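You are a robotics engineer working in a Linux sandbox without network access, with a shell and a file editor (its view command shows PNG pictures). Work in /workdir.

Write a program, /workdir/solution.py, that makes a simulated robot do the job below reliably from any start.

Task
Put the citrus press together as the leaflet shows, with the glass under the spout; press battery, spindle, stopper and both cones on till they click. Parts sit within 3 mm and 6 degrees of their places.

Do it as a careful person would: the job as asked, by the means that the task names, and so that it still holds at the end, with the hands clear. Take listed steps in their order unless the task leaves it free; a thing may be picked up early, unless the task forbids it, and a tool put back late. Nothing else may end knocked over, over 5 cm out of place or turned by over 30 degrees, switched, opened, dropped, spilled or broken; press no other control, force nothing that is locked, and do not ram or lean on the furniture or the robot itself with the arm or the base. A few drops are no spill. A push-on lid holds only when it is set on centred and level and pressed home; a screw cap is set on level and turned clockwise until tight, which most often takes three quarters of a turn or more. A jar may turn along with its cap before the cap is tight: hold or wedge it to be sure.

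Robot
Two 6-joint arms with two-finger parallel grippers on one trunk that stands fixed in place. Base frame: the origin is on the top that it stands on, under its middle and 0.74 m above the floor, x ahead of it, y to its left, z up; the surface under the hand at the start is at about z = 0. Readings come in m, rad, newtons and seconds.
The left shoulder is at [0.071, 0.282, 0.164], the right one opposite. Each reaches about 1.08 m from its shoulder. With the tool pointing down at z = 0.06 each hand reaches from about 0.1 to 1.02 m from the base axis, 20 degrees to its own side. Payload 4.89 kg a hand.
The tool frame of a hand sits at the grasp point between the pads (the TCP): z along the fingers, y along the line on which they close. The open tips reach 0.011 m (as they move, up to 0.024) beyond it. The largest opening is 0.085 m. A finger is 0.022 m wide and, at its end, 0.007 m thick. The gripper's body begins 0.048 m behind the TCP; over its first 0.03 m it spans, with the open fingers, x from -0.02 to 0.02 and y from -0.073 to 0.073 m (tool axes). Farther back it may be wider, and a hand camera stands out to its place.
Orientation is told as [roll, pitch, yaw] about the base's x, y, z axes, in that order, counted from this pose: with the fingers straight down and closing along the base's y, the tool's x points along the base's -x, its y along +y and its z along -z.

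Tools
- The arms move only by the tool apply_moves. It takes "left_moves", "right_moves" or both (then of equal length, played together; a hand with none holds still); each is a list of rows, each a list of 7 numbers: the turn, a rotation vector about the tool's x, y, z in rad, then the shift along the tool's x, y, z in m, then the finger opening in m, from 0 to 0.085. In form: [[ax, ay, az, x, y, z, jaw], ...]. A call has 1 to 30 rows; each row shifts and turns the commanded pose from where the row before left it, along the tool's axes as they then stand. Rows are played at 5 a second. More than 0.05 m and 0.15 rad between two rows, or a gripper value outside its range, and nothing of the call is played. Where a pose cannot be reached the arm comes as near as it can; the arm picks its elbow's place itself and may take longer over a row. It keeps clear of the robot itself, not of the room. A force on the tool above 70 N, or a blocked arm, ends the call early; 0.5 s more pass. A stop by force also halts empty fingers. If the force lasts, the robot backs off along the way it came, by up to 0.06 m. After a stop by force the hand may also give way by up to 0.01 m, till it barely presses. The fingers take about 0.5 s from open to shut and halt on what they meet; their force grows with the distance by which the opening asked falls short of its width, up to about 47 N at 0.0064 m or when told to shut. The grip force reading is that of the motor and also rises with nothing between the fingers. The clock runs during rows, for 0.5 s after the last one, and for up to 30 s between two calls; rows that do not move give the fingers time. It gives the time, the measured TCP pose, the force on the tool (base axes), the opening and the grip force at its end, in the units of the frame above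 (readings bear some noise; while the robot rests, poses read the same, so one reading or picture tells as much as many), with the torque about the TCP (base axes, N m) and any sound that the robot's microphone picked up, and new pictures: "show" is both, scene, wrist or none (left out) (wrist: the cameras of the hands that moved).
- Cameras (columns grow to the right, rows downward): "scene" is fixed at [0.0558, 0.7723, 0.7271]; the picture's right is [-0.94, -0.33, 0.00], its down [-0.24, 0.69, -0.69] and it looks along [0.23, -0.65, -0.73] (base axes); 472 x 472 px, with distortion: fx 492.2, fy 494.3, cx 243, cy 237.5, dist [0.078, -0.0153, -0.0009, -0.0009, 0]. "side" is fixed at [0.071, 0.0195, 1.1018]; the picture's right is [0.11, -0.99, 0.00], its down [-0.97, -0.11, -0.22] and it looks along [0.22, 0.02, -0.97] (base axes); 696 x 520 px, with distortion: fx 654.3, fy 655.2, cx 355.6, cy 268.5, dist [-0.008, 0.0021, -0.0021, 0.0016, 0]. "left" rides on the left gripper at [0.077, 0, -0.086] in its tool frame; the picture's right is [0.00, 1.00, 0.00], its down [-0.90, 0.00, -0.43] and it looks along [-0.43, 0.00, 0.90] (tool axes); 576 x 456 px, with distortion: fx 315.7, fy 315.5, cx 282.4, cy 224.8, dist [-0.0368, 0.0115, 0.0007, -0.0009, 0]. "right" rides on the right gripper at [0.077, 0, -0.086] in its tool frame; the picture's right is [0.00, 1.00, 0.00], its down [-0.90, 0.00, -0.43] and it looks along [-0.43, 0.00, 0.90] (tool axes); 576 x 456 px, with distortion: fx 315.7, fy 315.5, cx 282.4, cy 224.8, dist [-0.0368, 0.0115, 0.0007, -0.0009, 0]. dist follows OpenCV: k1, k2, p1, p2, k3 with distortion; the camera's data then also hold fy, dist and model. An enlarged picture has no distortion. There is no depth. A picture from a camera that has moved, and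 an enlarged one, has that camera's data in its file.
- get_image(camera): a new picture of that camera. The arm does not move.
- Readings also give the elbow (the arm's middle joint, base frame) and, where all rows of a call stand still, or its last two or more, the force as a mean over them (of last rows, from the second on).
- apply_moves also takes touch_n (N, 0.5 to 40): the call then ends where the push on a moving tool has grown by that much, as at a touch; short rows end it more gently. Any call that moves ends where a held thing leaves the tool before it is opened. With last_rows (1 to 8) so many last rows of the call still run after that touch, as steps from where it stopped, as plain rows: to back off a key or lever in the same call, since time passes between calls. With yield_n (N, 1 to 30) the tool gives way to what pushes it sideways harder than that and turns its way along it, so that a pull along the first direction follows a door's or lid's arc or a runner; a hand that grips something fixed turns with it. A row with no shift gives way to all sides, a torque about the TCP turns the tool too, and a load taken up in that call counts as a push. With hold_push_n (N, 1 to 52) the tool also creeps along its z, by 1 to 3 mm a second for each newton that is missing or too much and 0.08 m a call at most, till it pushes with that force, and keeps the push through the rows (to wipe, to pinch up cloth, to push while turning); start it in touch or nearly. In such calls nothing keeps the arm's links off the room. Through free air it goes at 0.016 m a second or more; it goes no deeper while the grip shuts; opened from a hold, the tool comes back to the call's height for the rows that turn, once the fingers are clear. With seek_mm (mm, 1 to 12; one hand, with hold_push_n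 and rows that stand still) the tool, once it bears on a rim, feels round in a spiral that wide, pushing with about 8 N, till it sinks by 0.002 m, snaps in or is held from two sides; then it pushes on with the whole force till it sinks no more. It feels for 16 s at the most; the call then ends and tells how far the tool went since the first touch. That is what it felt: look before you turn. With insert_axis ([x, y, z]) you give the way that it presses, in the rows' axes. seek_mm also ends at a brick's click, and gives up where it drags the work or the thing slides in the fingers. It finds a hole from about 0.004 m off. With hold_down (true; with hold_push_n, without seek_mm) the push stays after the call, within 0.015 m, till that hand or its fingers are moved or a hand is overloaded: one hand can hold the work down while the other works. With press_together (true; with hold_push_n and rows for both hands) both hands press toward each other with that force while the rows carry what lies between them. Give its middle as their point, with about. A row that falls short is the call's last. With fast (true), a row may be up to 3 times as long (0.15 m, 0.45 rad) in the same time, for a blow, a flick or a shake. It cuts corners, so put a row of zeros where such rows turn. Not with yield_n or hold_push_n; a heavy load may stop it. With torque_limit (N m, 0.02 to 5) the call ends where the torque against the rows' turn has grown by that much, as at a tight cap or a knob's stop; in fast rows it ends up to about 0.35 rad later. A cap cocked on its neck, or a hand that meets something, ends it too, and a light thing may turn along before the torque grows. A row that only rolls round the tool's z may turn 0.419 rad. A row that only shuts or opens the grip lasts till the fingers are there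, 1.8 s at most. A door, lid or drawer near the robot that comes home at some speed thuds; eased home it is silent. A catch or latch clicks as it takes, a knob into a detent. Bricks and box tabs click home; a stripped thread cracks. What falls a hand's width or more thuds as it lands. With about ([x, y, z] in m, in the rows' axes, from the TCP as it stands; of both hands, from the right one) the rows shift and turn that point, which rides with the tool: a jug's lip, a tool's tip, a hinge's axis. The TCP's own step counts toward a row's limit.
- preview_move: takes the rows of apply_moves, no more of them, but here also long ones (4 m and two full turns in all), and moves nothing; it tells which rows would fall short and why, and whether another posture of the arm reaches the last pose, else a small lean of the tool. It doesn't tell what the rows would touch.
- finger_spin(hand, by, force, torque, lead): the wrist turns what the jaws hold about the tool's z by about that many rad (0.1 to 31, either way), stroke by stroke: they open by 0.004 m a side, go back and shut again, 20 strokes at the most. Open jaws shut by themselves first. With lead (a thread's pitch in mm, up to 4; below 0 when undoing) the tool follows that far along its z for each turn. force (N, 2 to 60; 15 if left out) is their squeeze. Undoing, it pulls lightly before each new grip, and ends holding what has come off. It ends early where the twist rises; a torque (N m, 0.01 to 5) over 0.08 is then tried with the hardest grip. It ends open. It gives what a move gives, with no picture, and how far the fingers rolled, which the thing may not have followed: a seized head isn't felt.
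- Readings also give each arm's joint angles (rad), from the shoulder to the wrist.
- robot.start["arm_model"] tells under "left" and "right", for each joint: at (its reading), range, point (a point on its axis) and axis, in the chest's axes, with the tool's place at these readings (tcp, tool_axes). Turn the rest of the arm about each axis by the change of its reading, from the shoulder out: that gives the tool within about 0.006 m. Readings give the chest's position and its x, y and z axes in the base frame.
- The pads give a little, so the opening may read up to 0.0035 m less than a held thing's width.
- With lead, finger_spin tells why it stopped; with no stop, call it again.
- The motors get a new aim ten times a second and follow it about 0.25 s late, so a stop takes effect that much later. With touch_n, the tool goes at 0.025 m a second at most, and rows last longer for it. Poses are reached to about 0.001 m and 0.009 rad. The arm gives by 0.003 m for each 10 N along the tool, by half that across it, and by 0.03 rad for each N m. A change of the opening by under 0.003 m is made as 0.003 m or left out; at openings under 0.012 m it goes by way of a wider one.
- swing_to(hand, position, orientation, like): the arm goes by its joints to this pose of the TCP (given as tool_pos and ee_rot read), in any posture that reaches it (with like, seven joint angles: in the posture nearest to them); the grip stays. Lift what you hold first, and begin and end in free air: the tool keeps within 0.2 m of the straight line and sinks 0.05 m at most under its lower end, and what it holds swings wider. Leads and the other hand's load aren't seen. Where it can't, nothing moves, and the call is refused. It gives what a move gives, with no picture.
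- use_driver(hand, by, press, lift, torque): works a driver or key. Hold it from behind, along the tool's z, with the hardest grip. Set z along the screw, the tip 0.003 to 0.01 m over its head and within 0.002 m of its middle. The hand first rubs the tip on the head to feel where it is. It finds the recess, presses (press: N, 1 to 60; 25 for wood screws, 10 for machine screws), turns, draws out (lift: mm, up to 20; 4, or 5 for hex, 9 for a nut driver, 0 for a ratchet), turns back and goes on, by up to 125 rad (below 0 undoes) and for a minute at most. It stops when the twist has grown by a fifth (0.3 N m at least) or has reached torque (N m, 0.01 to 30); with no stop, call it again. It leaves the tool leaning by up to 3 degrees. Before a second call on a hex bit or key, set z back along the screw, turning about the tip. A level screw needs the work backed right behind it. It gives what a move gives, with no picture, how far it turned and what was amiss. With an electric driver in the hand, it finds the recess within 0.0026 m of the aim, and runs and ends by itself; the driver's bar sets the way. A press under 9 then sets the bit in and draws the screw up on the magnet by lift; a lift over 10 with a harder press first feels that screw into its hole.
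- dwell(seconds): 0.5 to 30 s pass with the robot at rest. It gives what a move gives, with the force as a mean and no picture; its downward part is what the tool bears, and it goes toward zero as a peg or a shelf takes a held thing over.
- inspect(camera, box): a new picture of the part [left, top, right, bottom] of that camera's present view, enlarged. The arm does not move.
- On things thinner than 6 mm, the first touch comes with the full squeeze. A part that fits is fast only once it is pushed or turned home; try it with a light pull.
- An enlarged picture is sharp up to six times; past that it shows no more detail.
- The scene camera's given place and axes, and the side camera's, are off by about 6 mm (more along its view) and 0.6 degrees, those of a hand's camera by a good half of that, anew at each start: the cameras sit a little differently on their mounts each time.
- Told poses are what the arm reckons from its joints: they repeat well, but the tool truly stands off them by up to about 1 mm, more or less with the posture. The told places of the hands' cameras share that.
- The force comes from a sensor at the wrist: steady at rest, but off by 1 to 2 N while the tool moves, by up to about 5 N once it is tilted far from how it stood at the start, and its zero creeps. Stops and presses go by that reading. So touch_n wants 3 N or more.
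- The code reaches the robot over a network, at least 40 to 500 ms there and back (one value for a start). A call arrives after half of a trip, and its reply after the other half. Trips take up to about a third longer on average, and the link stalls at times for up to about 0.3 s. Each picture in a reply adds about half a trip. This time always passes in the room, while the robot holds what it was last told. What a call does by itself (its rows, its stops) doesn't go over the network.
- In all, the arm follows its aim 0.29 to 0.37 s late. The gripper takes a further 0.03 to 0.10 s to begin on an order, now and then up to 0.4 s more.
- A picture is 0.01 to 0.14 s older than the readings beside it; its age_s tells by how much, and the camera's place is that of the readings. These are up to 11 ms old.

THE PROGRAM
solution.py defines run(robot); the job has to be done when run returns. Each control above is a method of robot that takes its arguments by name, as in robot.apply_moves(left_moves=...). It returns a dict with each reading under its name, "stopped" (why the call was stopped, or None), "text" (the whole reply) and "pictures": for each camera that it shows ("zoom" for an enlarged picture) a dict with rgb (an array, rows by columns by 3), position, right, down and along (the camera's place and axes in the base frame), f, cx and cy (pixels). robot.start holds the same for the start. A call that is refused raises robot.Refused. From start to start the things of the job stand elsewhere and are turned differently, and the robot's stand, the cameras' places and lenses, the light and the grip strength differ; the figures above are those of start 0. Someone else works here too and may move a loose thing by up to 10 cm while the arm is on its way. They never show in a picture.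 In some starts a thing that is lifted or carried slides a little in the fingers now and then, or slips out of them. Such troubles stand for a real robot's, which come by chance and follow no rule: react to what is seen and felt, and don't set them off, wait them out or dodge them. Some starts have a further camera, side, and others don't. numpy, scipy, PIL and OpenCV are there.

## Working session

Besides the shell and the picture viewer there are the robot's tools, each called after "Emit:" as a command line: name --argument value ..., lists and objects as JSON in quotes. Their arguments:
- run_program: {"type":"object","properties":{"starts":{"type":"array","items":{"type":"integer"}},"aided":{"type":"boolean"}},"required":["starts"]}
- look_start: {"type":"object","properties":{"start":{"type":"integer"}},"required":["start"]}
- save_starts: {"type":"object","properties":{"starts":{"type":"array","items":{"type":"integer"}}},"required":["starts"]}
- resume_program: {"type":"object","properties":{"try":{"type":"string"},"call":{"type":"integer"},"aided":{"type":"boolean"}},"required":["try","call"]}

Start 0 reads:
time: 0.0
left_tool_pos: [0.5005, 0.3205, 0.2818]
left_ee_rot: [0.0, 0.0, 0.0]
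left_force: [0.0, 0.0, 0.0]
left_torque: [0.0, 0.0, 0.0]
left_opening: 0.0851
left_grip_force: 0.2
left_joint angles: [-0.08, -0.133, 0.0, 1.861, 1.73, 1.571, -0.08]
left_elbow: [0.005, 0.4091, 0.5851]
right_tool_pos: [0.5506, -0.1077, 0.3159]
right_ee_rot: [0.0, 0.0, 0.0]
right_force: [0.0, 0.0, 0.0]
right_torque: [0.0, 0.0, 0.0]
right_opening: 0.0851
right_grip_force: 0.1
right_joint angles: [0.335, 0.176, 0.0, 1.456, 1.634, 1.571, 0.335]
right_elbow: [0.1279, -0.389, 0.5819]
chest position: [-0.0001, 0.0, 0.1641]
chest axes: [[1.0, 0.0, 0.0], [0.0, 1.0, 0.0], [0.0, 0.0, 1.0]]
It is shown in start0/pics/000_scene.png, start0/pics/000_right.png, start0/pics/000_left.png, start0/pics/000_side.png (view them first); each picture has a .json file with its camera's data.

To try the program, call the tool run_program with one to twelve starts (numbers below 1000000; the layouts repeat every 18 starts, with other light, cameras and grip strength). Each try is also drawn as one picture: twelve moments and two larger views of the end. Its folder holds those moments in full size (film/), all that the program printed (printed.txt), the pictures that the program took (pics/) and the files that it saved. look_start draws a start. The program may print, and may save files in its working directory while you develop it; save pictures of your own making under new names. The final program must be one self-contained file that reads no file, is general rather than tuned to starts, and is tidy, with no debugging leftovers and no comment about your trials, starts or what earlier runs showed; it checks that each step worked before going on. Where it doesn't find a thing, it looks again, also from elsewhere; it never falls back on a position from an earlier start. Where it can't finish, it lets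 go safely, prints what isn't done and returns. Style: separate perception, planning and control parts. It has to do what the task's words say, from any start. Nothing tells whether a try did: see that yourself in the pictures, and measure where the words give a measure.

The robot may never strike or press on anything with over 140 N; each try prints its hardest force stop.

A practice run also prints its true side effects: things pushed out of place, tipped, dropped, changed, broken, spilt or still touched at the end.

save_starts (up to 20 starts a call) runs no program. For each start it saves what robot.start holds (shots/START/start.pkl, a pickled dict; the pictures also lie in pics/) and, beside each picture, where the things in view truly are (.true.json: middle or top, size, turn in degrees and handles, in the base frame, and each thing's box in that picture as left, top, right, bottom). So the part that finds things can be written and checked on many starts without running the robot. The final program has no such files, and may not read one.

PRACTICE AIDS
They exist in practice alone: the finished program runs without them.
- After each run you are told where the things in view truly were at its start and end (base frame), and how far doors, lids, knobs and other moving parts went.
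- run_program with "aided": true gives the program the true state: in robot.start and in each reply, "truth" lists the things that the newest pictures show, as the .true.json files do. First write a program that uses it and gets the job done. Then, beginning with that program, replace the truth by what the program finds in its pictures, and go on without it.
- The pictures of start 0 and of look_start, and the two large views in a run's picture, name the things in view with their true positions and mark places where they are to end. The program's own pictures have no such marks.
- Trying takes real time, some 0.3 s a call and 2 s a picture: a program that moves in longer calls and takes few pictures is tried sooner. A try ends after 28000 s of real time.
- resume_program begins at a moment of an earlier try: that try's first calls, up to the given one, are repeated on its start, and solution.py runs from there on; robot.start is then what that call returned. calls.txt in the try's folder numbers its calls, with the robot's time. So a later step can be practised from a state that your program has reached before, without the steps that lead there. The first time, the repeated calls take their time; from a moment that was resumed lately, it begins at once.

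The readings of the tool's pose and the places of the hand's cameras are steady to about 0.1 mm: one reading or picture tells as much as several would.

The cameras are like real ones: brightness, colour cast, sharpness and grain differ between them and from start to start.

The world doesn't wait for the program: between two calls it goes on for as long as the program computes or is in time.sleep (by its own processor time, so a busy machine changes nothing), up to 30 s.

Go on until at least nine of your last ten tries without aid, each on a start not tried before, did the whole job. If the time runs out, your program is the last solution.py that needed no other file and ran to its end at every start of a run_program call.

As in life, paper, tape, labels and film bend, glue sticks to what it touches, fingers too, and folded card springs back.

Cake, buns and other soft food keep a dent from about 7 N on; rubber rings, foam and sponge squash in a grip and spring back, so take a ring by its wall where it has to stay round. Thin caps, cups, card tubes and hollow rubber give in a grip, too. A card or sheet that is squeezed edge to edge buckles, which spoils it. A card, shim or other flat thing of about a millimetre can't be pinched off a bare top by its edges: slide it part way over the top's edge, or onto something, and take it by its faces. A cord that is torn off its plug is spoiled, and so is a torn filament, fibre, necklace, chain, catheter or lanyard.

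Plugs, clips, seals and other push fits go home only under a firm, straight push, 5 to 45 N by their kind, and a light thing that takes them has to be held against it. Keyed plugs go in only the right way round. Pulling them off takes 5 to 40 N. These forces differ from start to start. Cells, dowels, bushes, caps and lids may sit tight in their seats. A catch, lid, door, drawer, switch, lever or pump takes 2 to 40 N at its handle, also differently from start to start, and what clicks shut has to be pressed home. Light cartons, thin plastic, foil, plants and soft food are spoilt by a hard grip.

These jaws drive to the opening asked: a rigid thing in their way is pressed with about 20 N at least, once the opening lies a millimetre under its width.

```bash
cd /workdir; ls -laR . | head -60; cat start0/pics/*.json; nproc; free -g; python3 -c "import cv2, scipy, numpy; print(cv2.__version__, scipy.__version__, numpy.__version__)"
```

```text
.:
total 16
drwxr-xr-x  4 agent agent 4096 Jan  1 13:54 .
drwxr-xr-x 22 root  root  4096 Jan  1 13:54 ..
drwxr-xr-x  2 agent agent 4096 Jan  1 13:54 pics
drwxr-xr-x  3 agent agent 4096 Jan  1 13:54 start0

./pics:
total 8
drwxr-xr-x 2 agent agent 4096 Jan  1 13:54 .
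drwxr-xr-x 4 agent agent 4096 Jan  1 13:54 ..

./start0:
total 12
drwxr-xr-x 3 agent agent 4096 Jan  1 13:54 .
drwxr-xr-x 4 agent agent 4096 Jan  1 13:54 ..
drwxr-xr-x 2 agent agent 4096 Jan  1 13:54 pics

./start0/pics:
total 1532
drwxr-xr-x 2 agent agent   4096 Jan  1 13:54 .
drwxr-xr-x 3 agent agent   4096 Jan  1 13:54 ..
-rw-r--r-- 1 agent agent    276 Jan  1  1970 000_left.json
-rw-r--r-- 1 agent agent 374941 Jan  1  1970 000_left.png
-rw-r--r-- 1 agent agent    275 Jan  1  1970 000_right.json
-rw-r--r-- 1 agent agent 361770 Jan  1  1970 000_right.png
-rw-r--r-- 1 agent agent    276 Jan  1  1970 000_scene.json
-rw-r--r-- 1 agent agent 296942 Jan  1  1970 000_scene.png
-rw-r--r-- 1 agent agent    275 Jan  1  1970 000_side.json
-rw-r--r-- 1 agent agent 500059 Jan  1  1970 000_side.png
{"position": [0.4246, 0.3206, 0.3672], "right": [-0.0004, 1.0, -0.0003], "down": [0.9021, 0.0005, 0.4315], "along": [0.4315, -0.0001, -0.9021], "f": 315.7, "cx": 282.4, "cy": 224.8, "fy": 315.5, "dist": [-0.0368, 0.0115, 0.0007, -0.0009, 0], "model": "radial", "age_s": 0.029}{"position": [0.4743, -0.108, 0.4018], "right": [-0.0007, 1.0, -0.0002], "down": [0.9024, 0.0008, 0.4308], "along": [0.4308, 0.0002, -0.9024], "f": 315.7, "cx": 282.4, "cy": 224.8, "fy": 315.5, "dist": [-0.0368, 0.0115, 0.0007, -0.0009, 0], "model": "radial", "age_s": 0.035}{"position": [0.0558, 0.7723, 0.7271], "right": [-0.9436, -0.3311, 0.0], "down": [-0.2411, 0.687, -0.6855], "along": [0.227, -0.6468, -0.7281], "f": 492.2, "cx": 243.0, "cy": 237.5, "fy": 494.3, "dist": [0.078, -0.0153, -0.0009, -0.0009, 0], "model": "radial", "age_s": 0.111}{"position": [0.071, 0.0195, 1.1018], "right": [0.1089, -0.9941, 0.0], "down": [-0.9687, -0.1061, -0.2244], "along": [0.2231, 0.0244, -0.9745], "f": 654.3, "cx": 355.6, "cy":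 268.5, "fy": 655.2, "dist": [-0.008, 0.0021, -0.0021, 0.0016, 0], "model": "radial", "age_s": 0.105}2
               total        used        free      shared  buff/cache   available
Mem:               3           0           3           0           0           3
Swap:              0           0           0
4.12.0 1.16.1 2.3.5
```

View /workdir/start0/pics/000_scene.png

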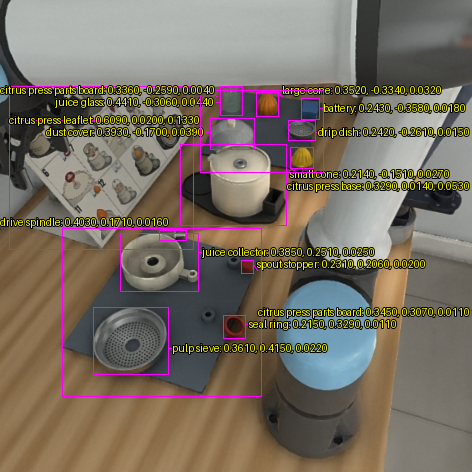

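View /workdir/start0/pics/000_right.png

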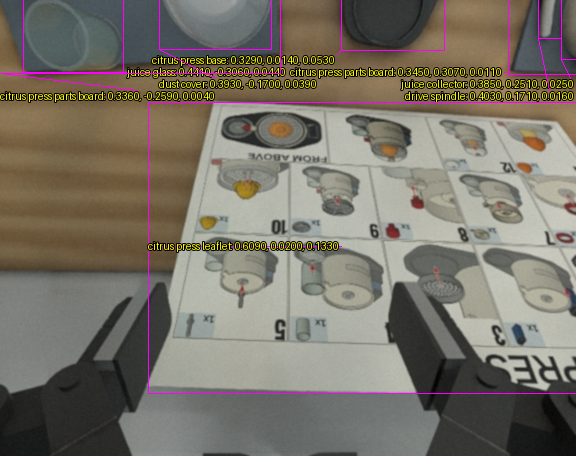

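View /workdir/start0/pics/000_left.png

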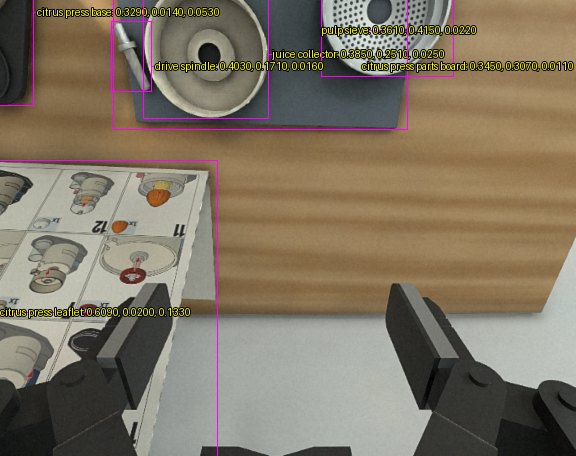

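View /workdir/start0/pics/000_side.png

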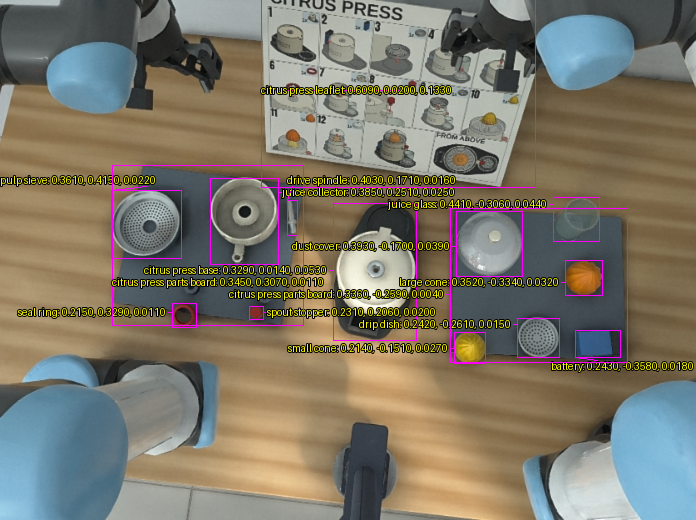

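Emit:
save_starts --starts '[0,1,2,3,4,5,6,7,8,9,10,11,12,13,14,15,16,17]'

```text
shots/0: start.pkl, pics/000_scene.true.json, pics/000_right.true.json, pics/000_left.true.json, pics/000_side.true.json
shots/1: start.pkl, pics/000_scene.true.json, pics/000_right.true.json, pics/000_left.true.json, pics/000_side.true.json
shots/2: start.pkl, pics/000_scene.true.json, pics/000_right.true.json, pics/000_left.true.json, pics/000_side.true.json
shots/3: start.pkl, pics/000_scene.true.json, pics/000_right.true.json, pics/000_left.true.json, pics/000_side.true.json
shots/4: start.pkl, pics/000_scene.true.json, pics/000_right.true.json, pics/000_left.true.json, pics/000_side.true.json
shots/5: start.pkl, pics/000_scene.true.json, pics/000_right.true.json, pics/000_left.true.json, pics/000_side.true.json
shots/6: start.pkl, pics/000_scene.true.json, pics/000_right.true.json, pics/000_left.true.json, pics/000_side.true.json
shots/7: start.pkl, pics/000_scene.true.json, pics/000_right.true.json, pics/000_left.true.json, pics/000_side.true.json
shots/8: start.pkl, pics/000_scene.true.json, pics/000_right.true.json, pics/000_left.true.json, pics/000_side.true.json
shots/9: start.pkl, pics/000_scene.true.json, pics/000_right.true.json, pics/000_left.true.json, pics/000_side.true.json
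shots/10: start.pkl, pics/000_scene.true.json, pics/000_right.true.json, pics/000_left.true.json, pics/000_side.true.json
shots/11: start.pkl, pics/000_scene.true.json, pics/000_right.true.json, pics/000_left.true.json, pics/000_side.true.json
shots/12: start.pkl, pics/000_scene.true.json, pics/000_right.true.json, pics/000_left.true.json, pics/000_side.true.json
shots/13: start.pkl, pics/000_scene.true.json, pics/000_right.true.json, pics/000_left.true.json, pics/000_side.true.json
shots/14: start.pkl, pics/000_scene.true.json, pics/000_right.true.json, pics/000_left.true.json, pics/000_side.true.json
shots/15: start.pkl, pics/000_scene.true.json, pics/000_right.true.json, pics/000_left.true.json, pics/000_side.true.json
shots/16: start.pkl, pics/000_scene.true.json, pics/000_right.true.json, pics/000_left.true.json, pics/000_side.true.json
shots/17: start.pkl, pics/000_scene.true.json, pics/000_right.true.json, pics/000_left.true.json, pics/000_side.true.json
```

```bash
cd /workdir; ls shots/0 shots/0/pics; python3 -c "
import json
for t in json.load(open('shots/0/pics/000_side.true.json')): print(t)
" || cat shots/0/pics/000_side.true.json; python3 -c "
import pickle
d=pickle.load(open('shots/0/start.pkl','rb'))
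for k,v in d.items():
    if k=='pictures':
        for c,p in v.items(): print(c,{a:(b if a!='rgb' else b.shape) for a,b in p.items()})
    else: print(k,v)
"
```

```text
shots/0:
pics
start.pkl

shots/0/pics:
000_left.json
000_left.png
000_left.true.json
000_right.json
000_right.png
000_right.true.json
000_scene.json
000_scene.png
000_scene.true.json
000_side.json
000_side.png
000_side.true.json
time_s
things
stopped None
text time: 0.0
left_tool_pos: [0.5005, 0.3205, 0.2818]
left_ee_rot: [0.0, 0.0, 0.0]
left_force: [0.0, 0.0, 0.0]
left_torque: [0.0, 0.0, 0.0]
left_opening: 0.0851
left_grip_force: 0.2
left_joint angles: [-0.08, -0.133, 0.0, 1.861, 1.73, 1.571, -0.08]
left_elbow: [0.005, 0.4091, 0.5851]
right_tool_pos: [0.5506, -0.1077, 0.3159]
right_ee_rot: [0.0, 0.0, 0.0]
right_force: [0.0, 0.0, 0.0]
right_torque: [0.0, 0.0, 0.0]
right_opening: 0.0851
right_grip_force: 0.1
right_joint angles: [0.335, 0.176, 0.0, 1.456, 1.634, 1.571, 0.335]
right_elbow: [0.1279, -0.389, 0.5819]
chest position: [-0.0001, 0.0, 0.1641]
chest axes: [[1.0, 0.0, 0.0], [0.0, 1.0, 0.0], [0.0, 0.0, 1.0]]
time 0.0
left_tool_pos [0.5005, 0.3205, 0.2818]
left_ee_rot [0.0, 0.0, 0.0]
left_force [0.0, 0.0, 0.0]
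left_torque [0.0, 0.0, 0.0]
left_opening 0.0851
left_grip_force 0.2
left_joint angles [-0.08, -0.133, 0.0, 1.861, 1.73, 1.571, -0.08]
left_elbow [0.005, 0.4091, 0.5851]
right_tool_pos [0.5506, -0.1077, 0.3159]
right_ee_rot [0.0, 0.0, 0.0]
right_force [0.0, 0.0, 0.0]
right_torque [0.0, 0.0, 0.0]
right_opening 0.0851
right_grip_force 0.1
right_joint angles [0.335, 0.176, 0.0, 1.456, 1.634, 1.571, 0.335]
right_elbow [0.1279, -0.389, 0.5819]
chest position [-0.0001, 0.0, 0.1641]
chest axes [[1.0, 0.0, 0.0], [0.0, 1.0, 0.0], [0.0, 0.0, 1.0]]
scene {'position': array([0.0558, 0.7723, 0.7271]), 'right': array([-0.9436, -0.3311,  0.    ]), 'down': array([-0.2411,  0.687 , -0.6855]), 'along': array([ 0.227 , -0.6468, -0.7281]), 'f': 492.2, 'cx': 243.0, 'cy': 237.5, 'fy': 494.3, 'dist': array([ 0.078 , -0.0153, -0.0009, -0.0009,  0.    ]), 'model': 'radial', 'age_s': 0.111, 'rgb': (472, 472, 3)}
right {'position': array([ 0.4743, -0.108 ,  0.4018]), 'right': array([-7.e-04,  1.e+00, -2.e-04]), 'down': array([9.024e-01, 8.000e-04, 4.308e-01]), 'along': array([ 4.308e-01,  2.000e-04, -9.024e-01]), 'f': 315.7, 'cx': 282.4, 'cy': 224.8, 'fy': 315.5, 'dist': array([-0.0368,  0.0115,  0.0007, -0.0009,  0.    ]), 'model': 'radial', 'age_s': 0.035, 'rgb': (456, 576, 3)}
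left {'position': array([0.4246, 0.3206, 0.3672]), 'right': array([-4.e-04,  1.e+00, -3.e-04]), 'down': array([9.021e-01, 5.000e-04, 4.315e-01]), 'along': array([ 4.315e-01, -1.000e-04, -9.021e-01]), 'f': 315.7, 'cx': 282.4, 'cy': 224.8, 'fy': 315.5, 'dist': array([-0.0368,  0.0115,  0.0007, -0.0009,  0.    ]), 'model': 'radial', 'age_s': 0.029, 'rgb': (456, 576, 3)}
side {'position': array([0.071 , 0.0195, 1.1018]), 'right': array([ 0.1089, -0.9941,  0.    ]), 'down': array([-0.9687, -0.1061, -0.2244]), 'along': array([ 0.2231,  0.0244, -0.9745]), 'f': 654.3, 'cx': 355.6, 'cy': 268.5, 'fy': 655.2, 'dist': array([-0.008 ,  0.0021, -0.0021,  0.0016,  0.    ]), 'model': 'radial', 'age_s': 0.105, 'rgb': (520, 696, 3)}
arm_model {'left': {'at': [-0.07959, -0.13265, 0.0, 1.86087, 1.7291, 1.57062, -0.07994], 'range': [[-2.96706, 2.96706], [-1.65806, 1.95477], [0.0, 0.0], [0.03491, 2.86234], [-1.15192, 4.76475], [-2.96706, 2.96706], [-3.05433, 3.05433]], 'point': [[0.06, 0.42, 0.0], [0.071, 0.2824, 0.0], [0.071, 0.2824, 0.0], [0.0045, 0.4086, 0.4213], [0.3905, 0.4393, 0.3598], [0.4006, 0.3127, 0.3598], [0.5003, 0.3207, 0.2599]], 'axis': [[0.0, 0.0, -1.0], [-0.0795, 0.9968, 0.0], [0.0, 0.0, 0.0], [-0.0795, 0.9968, 0.0], [0.0795, -0.9968, 0.0], [0.9968, 0.0795, 0.0008], [-0.0008, 0.0002, 1.0]], 'slides': [False, False, False, False, False, False, False], 'tcp': [0.5004, 0.3206, 0.1179], 'tool_axes': [[-1.0, 0.0003, -0.0008], [0.0003, 1.0, -0.0002], [0.0008, -0.0002, -1.0]]}, 'right': {'at': [0.33441, 0.17663, 0.0, 1.4563, 1.6331, 1.57097, 0.33441], 'range': [[-2.96706, 2.96706], [-1.65806, 1.95477], [0.0, 0.0], [0.03491, 2.86234], [-1.15192, 4.76475], [-2.96706, 2.96706], [-3.05433, 3.05433]], 'point': [[0.06, -0.42, 0.0], [0.0147, -0.2896, 0.0], [0.0147, -0.2896, 0.0], [0.1282,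 -0.3889, 0.4184], [0.4978, -0.2604, 0.3941], [0.4561, -0.1405, 0.3941], [0.5506, -0.1077, 0.2941]], 'axis': [[0.0, 0.0, 1.0], [-0.3283, 0.9446, 0.0], [0.0, 0.0, 0.0], [-0.3283, 0.9446, 0.0], [0.3283, -0.9446, 0.0], [-0.9446, -0.3283, -0.0001], [0.0002, -0.0002, -1.0]], 'slides': [False, False, False, False, False, False, False], 'tcp': [0.5506, -0.1077, 0.152], 'tool_axes': [[-1.0, -0.0001, -0.0002], [-0.0001, 1.0, -0.0002], [0.0002, -0.0002, -1.0]]}}
```

```bash
cd /workdir; python3 -c "
import json
for t in json.load(open('shots/0/pics/000_side.true.json'))['things']: print(t)
"; python3 -c "
from PIL import Image
import numpy as np
for cam in ['side','scene']:
  ims=[Image.open(f'shots/{i}/pics/000_{cam}.png') for i in range(18)]
  print([i.size for i in ims])
  w,h=ims[0].size
  for k in range(3):
    M=Image.new('RGB',(w*3,h*2))
    for j in range(6): M.paste(ims[k*6+j],((j%3)*w,(j//3)*h))
    M.save(f'/tmp/m_{cam}{k}.png')
"
```

```text
{'name': 'citrus press base', 'centre': [0.329, 0.014, 0.053], 'size': [0.234, 0.132, 0.106], 'yaw': -7.0, 'tilt': 0, 'foot_top_z': [0.0, 0.106], 'box': [333, 203, 416, 340]}
{'name': 'drip dish', 'centre': [0.242, -0.261, 0.015], 'size': [0.066, 0.066, 0.013], 'yaw': 147.0, 'tilt': 0, 'foot_top_z': [0.008, 0.021], 'box': [517, 318, 559, 357]}
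{'name': 'juice glass', 'centre': [0.441, -0.306, 0.044], 'size': [0.056, 0.055, 0.072], 'yaw': -12.0, 'tilt': 0, 'foot_top_z': [0.008, 0.08], 'box': [553, 197, 599, 241]}
{'name': 'seal ring', 'centre': [0.215, 0.329, 0.011], 'size': [0.038, 0.038, 0.009], 'yaw': 4.0, 'tilt': 20, 'foot_top_z': [-0.001, 0.022], 'box': [172, 303, 196, 327]}
{'name': 'juice collector', 'centre': [0.385, 0.251, 0.025], 'size': [0.145, 0.112, 0.034], 'yaw': 179.0, 'tilt': 0, 'foot_top_z': [0.008, 0.042], 'box': [210, 178, 278, 264]}
{'name': 'pulp sieve', 'centre': [0.361, 0.415, 0.022], 'size': [0.116, 0.116, 0.027], 'yaw': -14.0, 'tilt': 0, 'foot_top_z': [0.008, 0.035], 'box': [111, 190, 181, 258]}
{'name': 'dust cover', 'centre': [0.393, -0.17, 0.039], 'size': [0.108, 0.108, 0.062], 'yaw': -87.0, 'tilt': 0, 'foot_top_z': [0.008, 0.07], 'box': [456, 211, 522, 276]}
{'name': 'battery', 'centre': [0.243, -0.358, 0.018], 'size': [0.02, 0.04, 0.064], 'yaw': 102.0, 'tilt': 90, 'foot_top_z': [0.008, 0.028], 'box': [575, 330, 620, 357]}
{'name': 'drive spindle', 'centre': [0.403, 0.171, 0.016], 'size': [0.018, 0.018, 0.062], 'yaw': 16.0, 'tilt': 96, 'foot_top_z': [0.004, 0.028], 'box': [287, 200, 297, 235]}
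{'name': 'spout stopper', 'centre': [0.231, 0.206, 0.02], 'size': [0.02, 0.02, 0.024], 'yaw': -63.0, 'tilt': 0, 'foot_top_z': [0.008, 0.032], 'box': [249, 306, 263, 319]}
{'name': 'small cone', 'centre': [0.214, -0.151, 0.027], 'size': [0.052, 0.052, 0.037], 'yaw': 98.0, 'tilt': 0, 'foot_top_z': [0.008, 0.045], 'box': [454, 332, 485, 363]}
{'name': 'large cone', 'centre': [0.352, -0.334, 0.032], 'size': [0.058, 0.058, 0.048], 'yaw': -99.0, 'tilt': 0, 'foot_top_z': [0.008, 0.056], 'box': [565, 260, 602, 295]}
{'name': 'citrus press leaflet', 'centre': [0.609, 0.02, 0.133], 'size': [0.42, 0.193, 0.265], 'yaw': -93.0, 'tilt': 0, 'foot_top_z': [0.0, 0.265], 'box': [261, -2, 535, 187]}
{'name': 'citrus press parts board', 'centre': [0.345, 0.307, 0.011], 'size': [0.29, 0.25, 0.022], 'yaw': -91.0, 'tilt': 0, 'foot_top_z': [0.0, 0.022], 'box': [112, 165, 303, 325]}
{'name': 'citrus press parts board', 'centre': [0.336, -0.259, 0.004], 'size': [0.29, 0.25, 0.008], 'yaw': -87.0, 'tilt': 0, 'foot_top_z': [0.0, 0.008], 'box': [450, 208, 627, 362]}
[(696, 520), (696, 520), (696, 520), (696, 520), (696, 520), (696, 520), (696, 520), (696, 520), (696, 520), (696, 520), (696, 520), (696, 520), (696, 520), (696, 520), (696, 520), (696, 520), (696, 520), (696, 520)]
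[(472, 472), (472, 472), (472, 472), (472, 472), (472, 472), (472, 472), (472, 472), (472, 472), (472, 472), (472, 472), (472, 472), (472, 472), (472, 472), (472, 472), (472, 472), (472, 472), (472, 472), (472, 472)]
```

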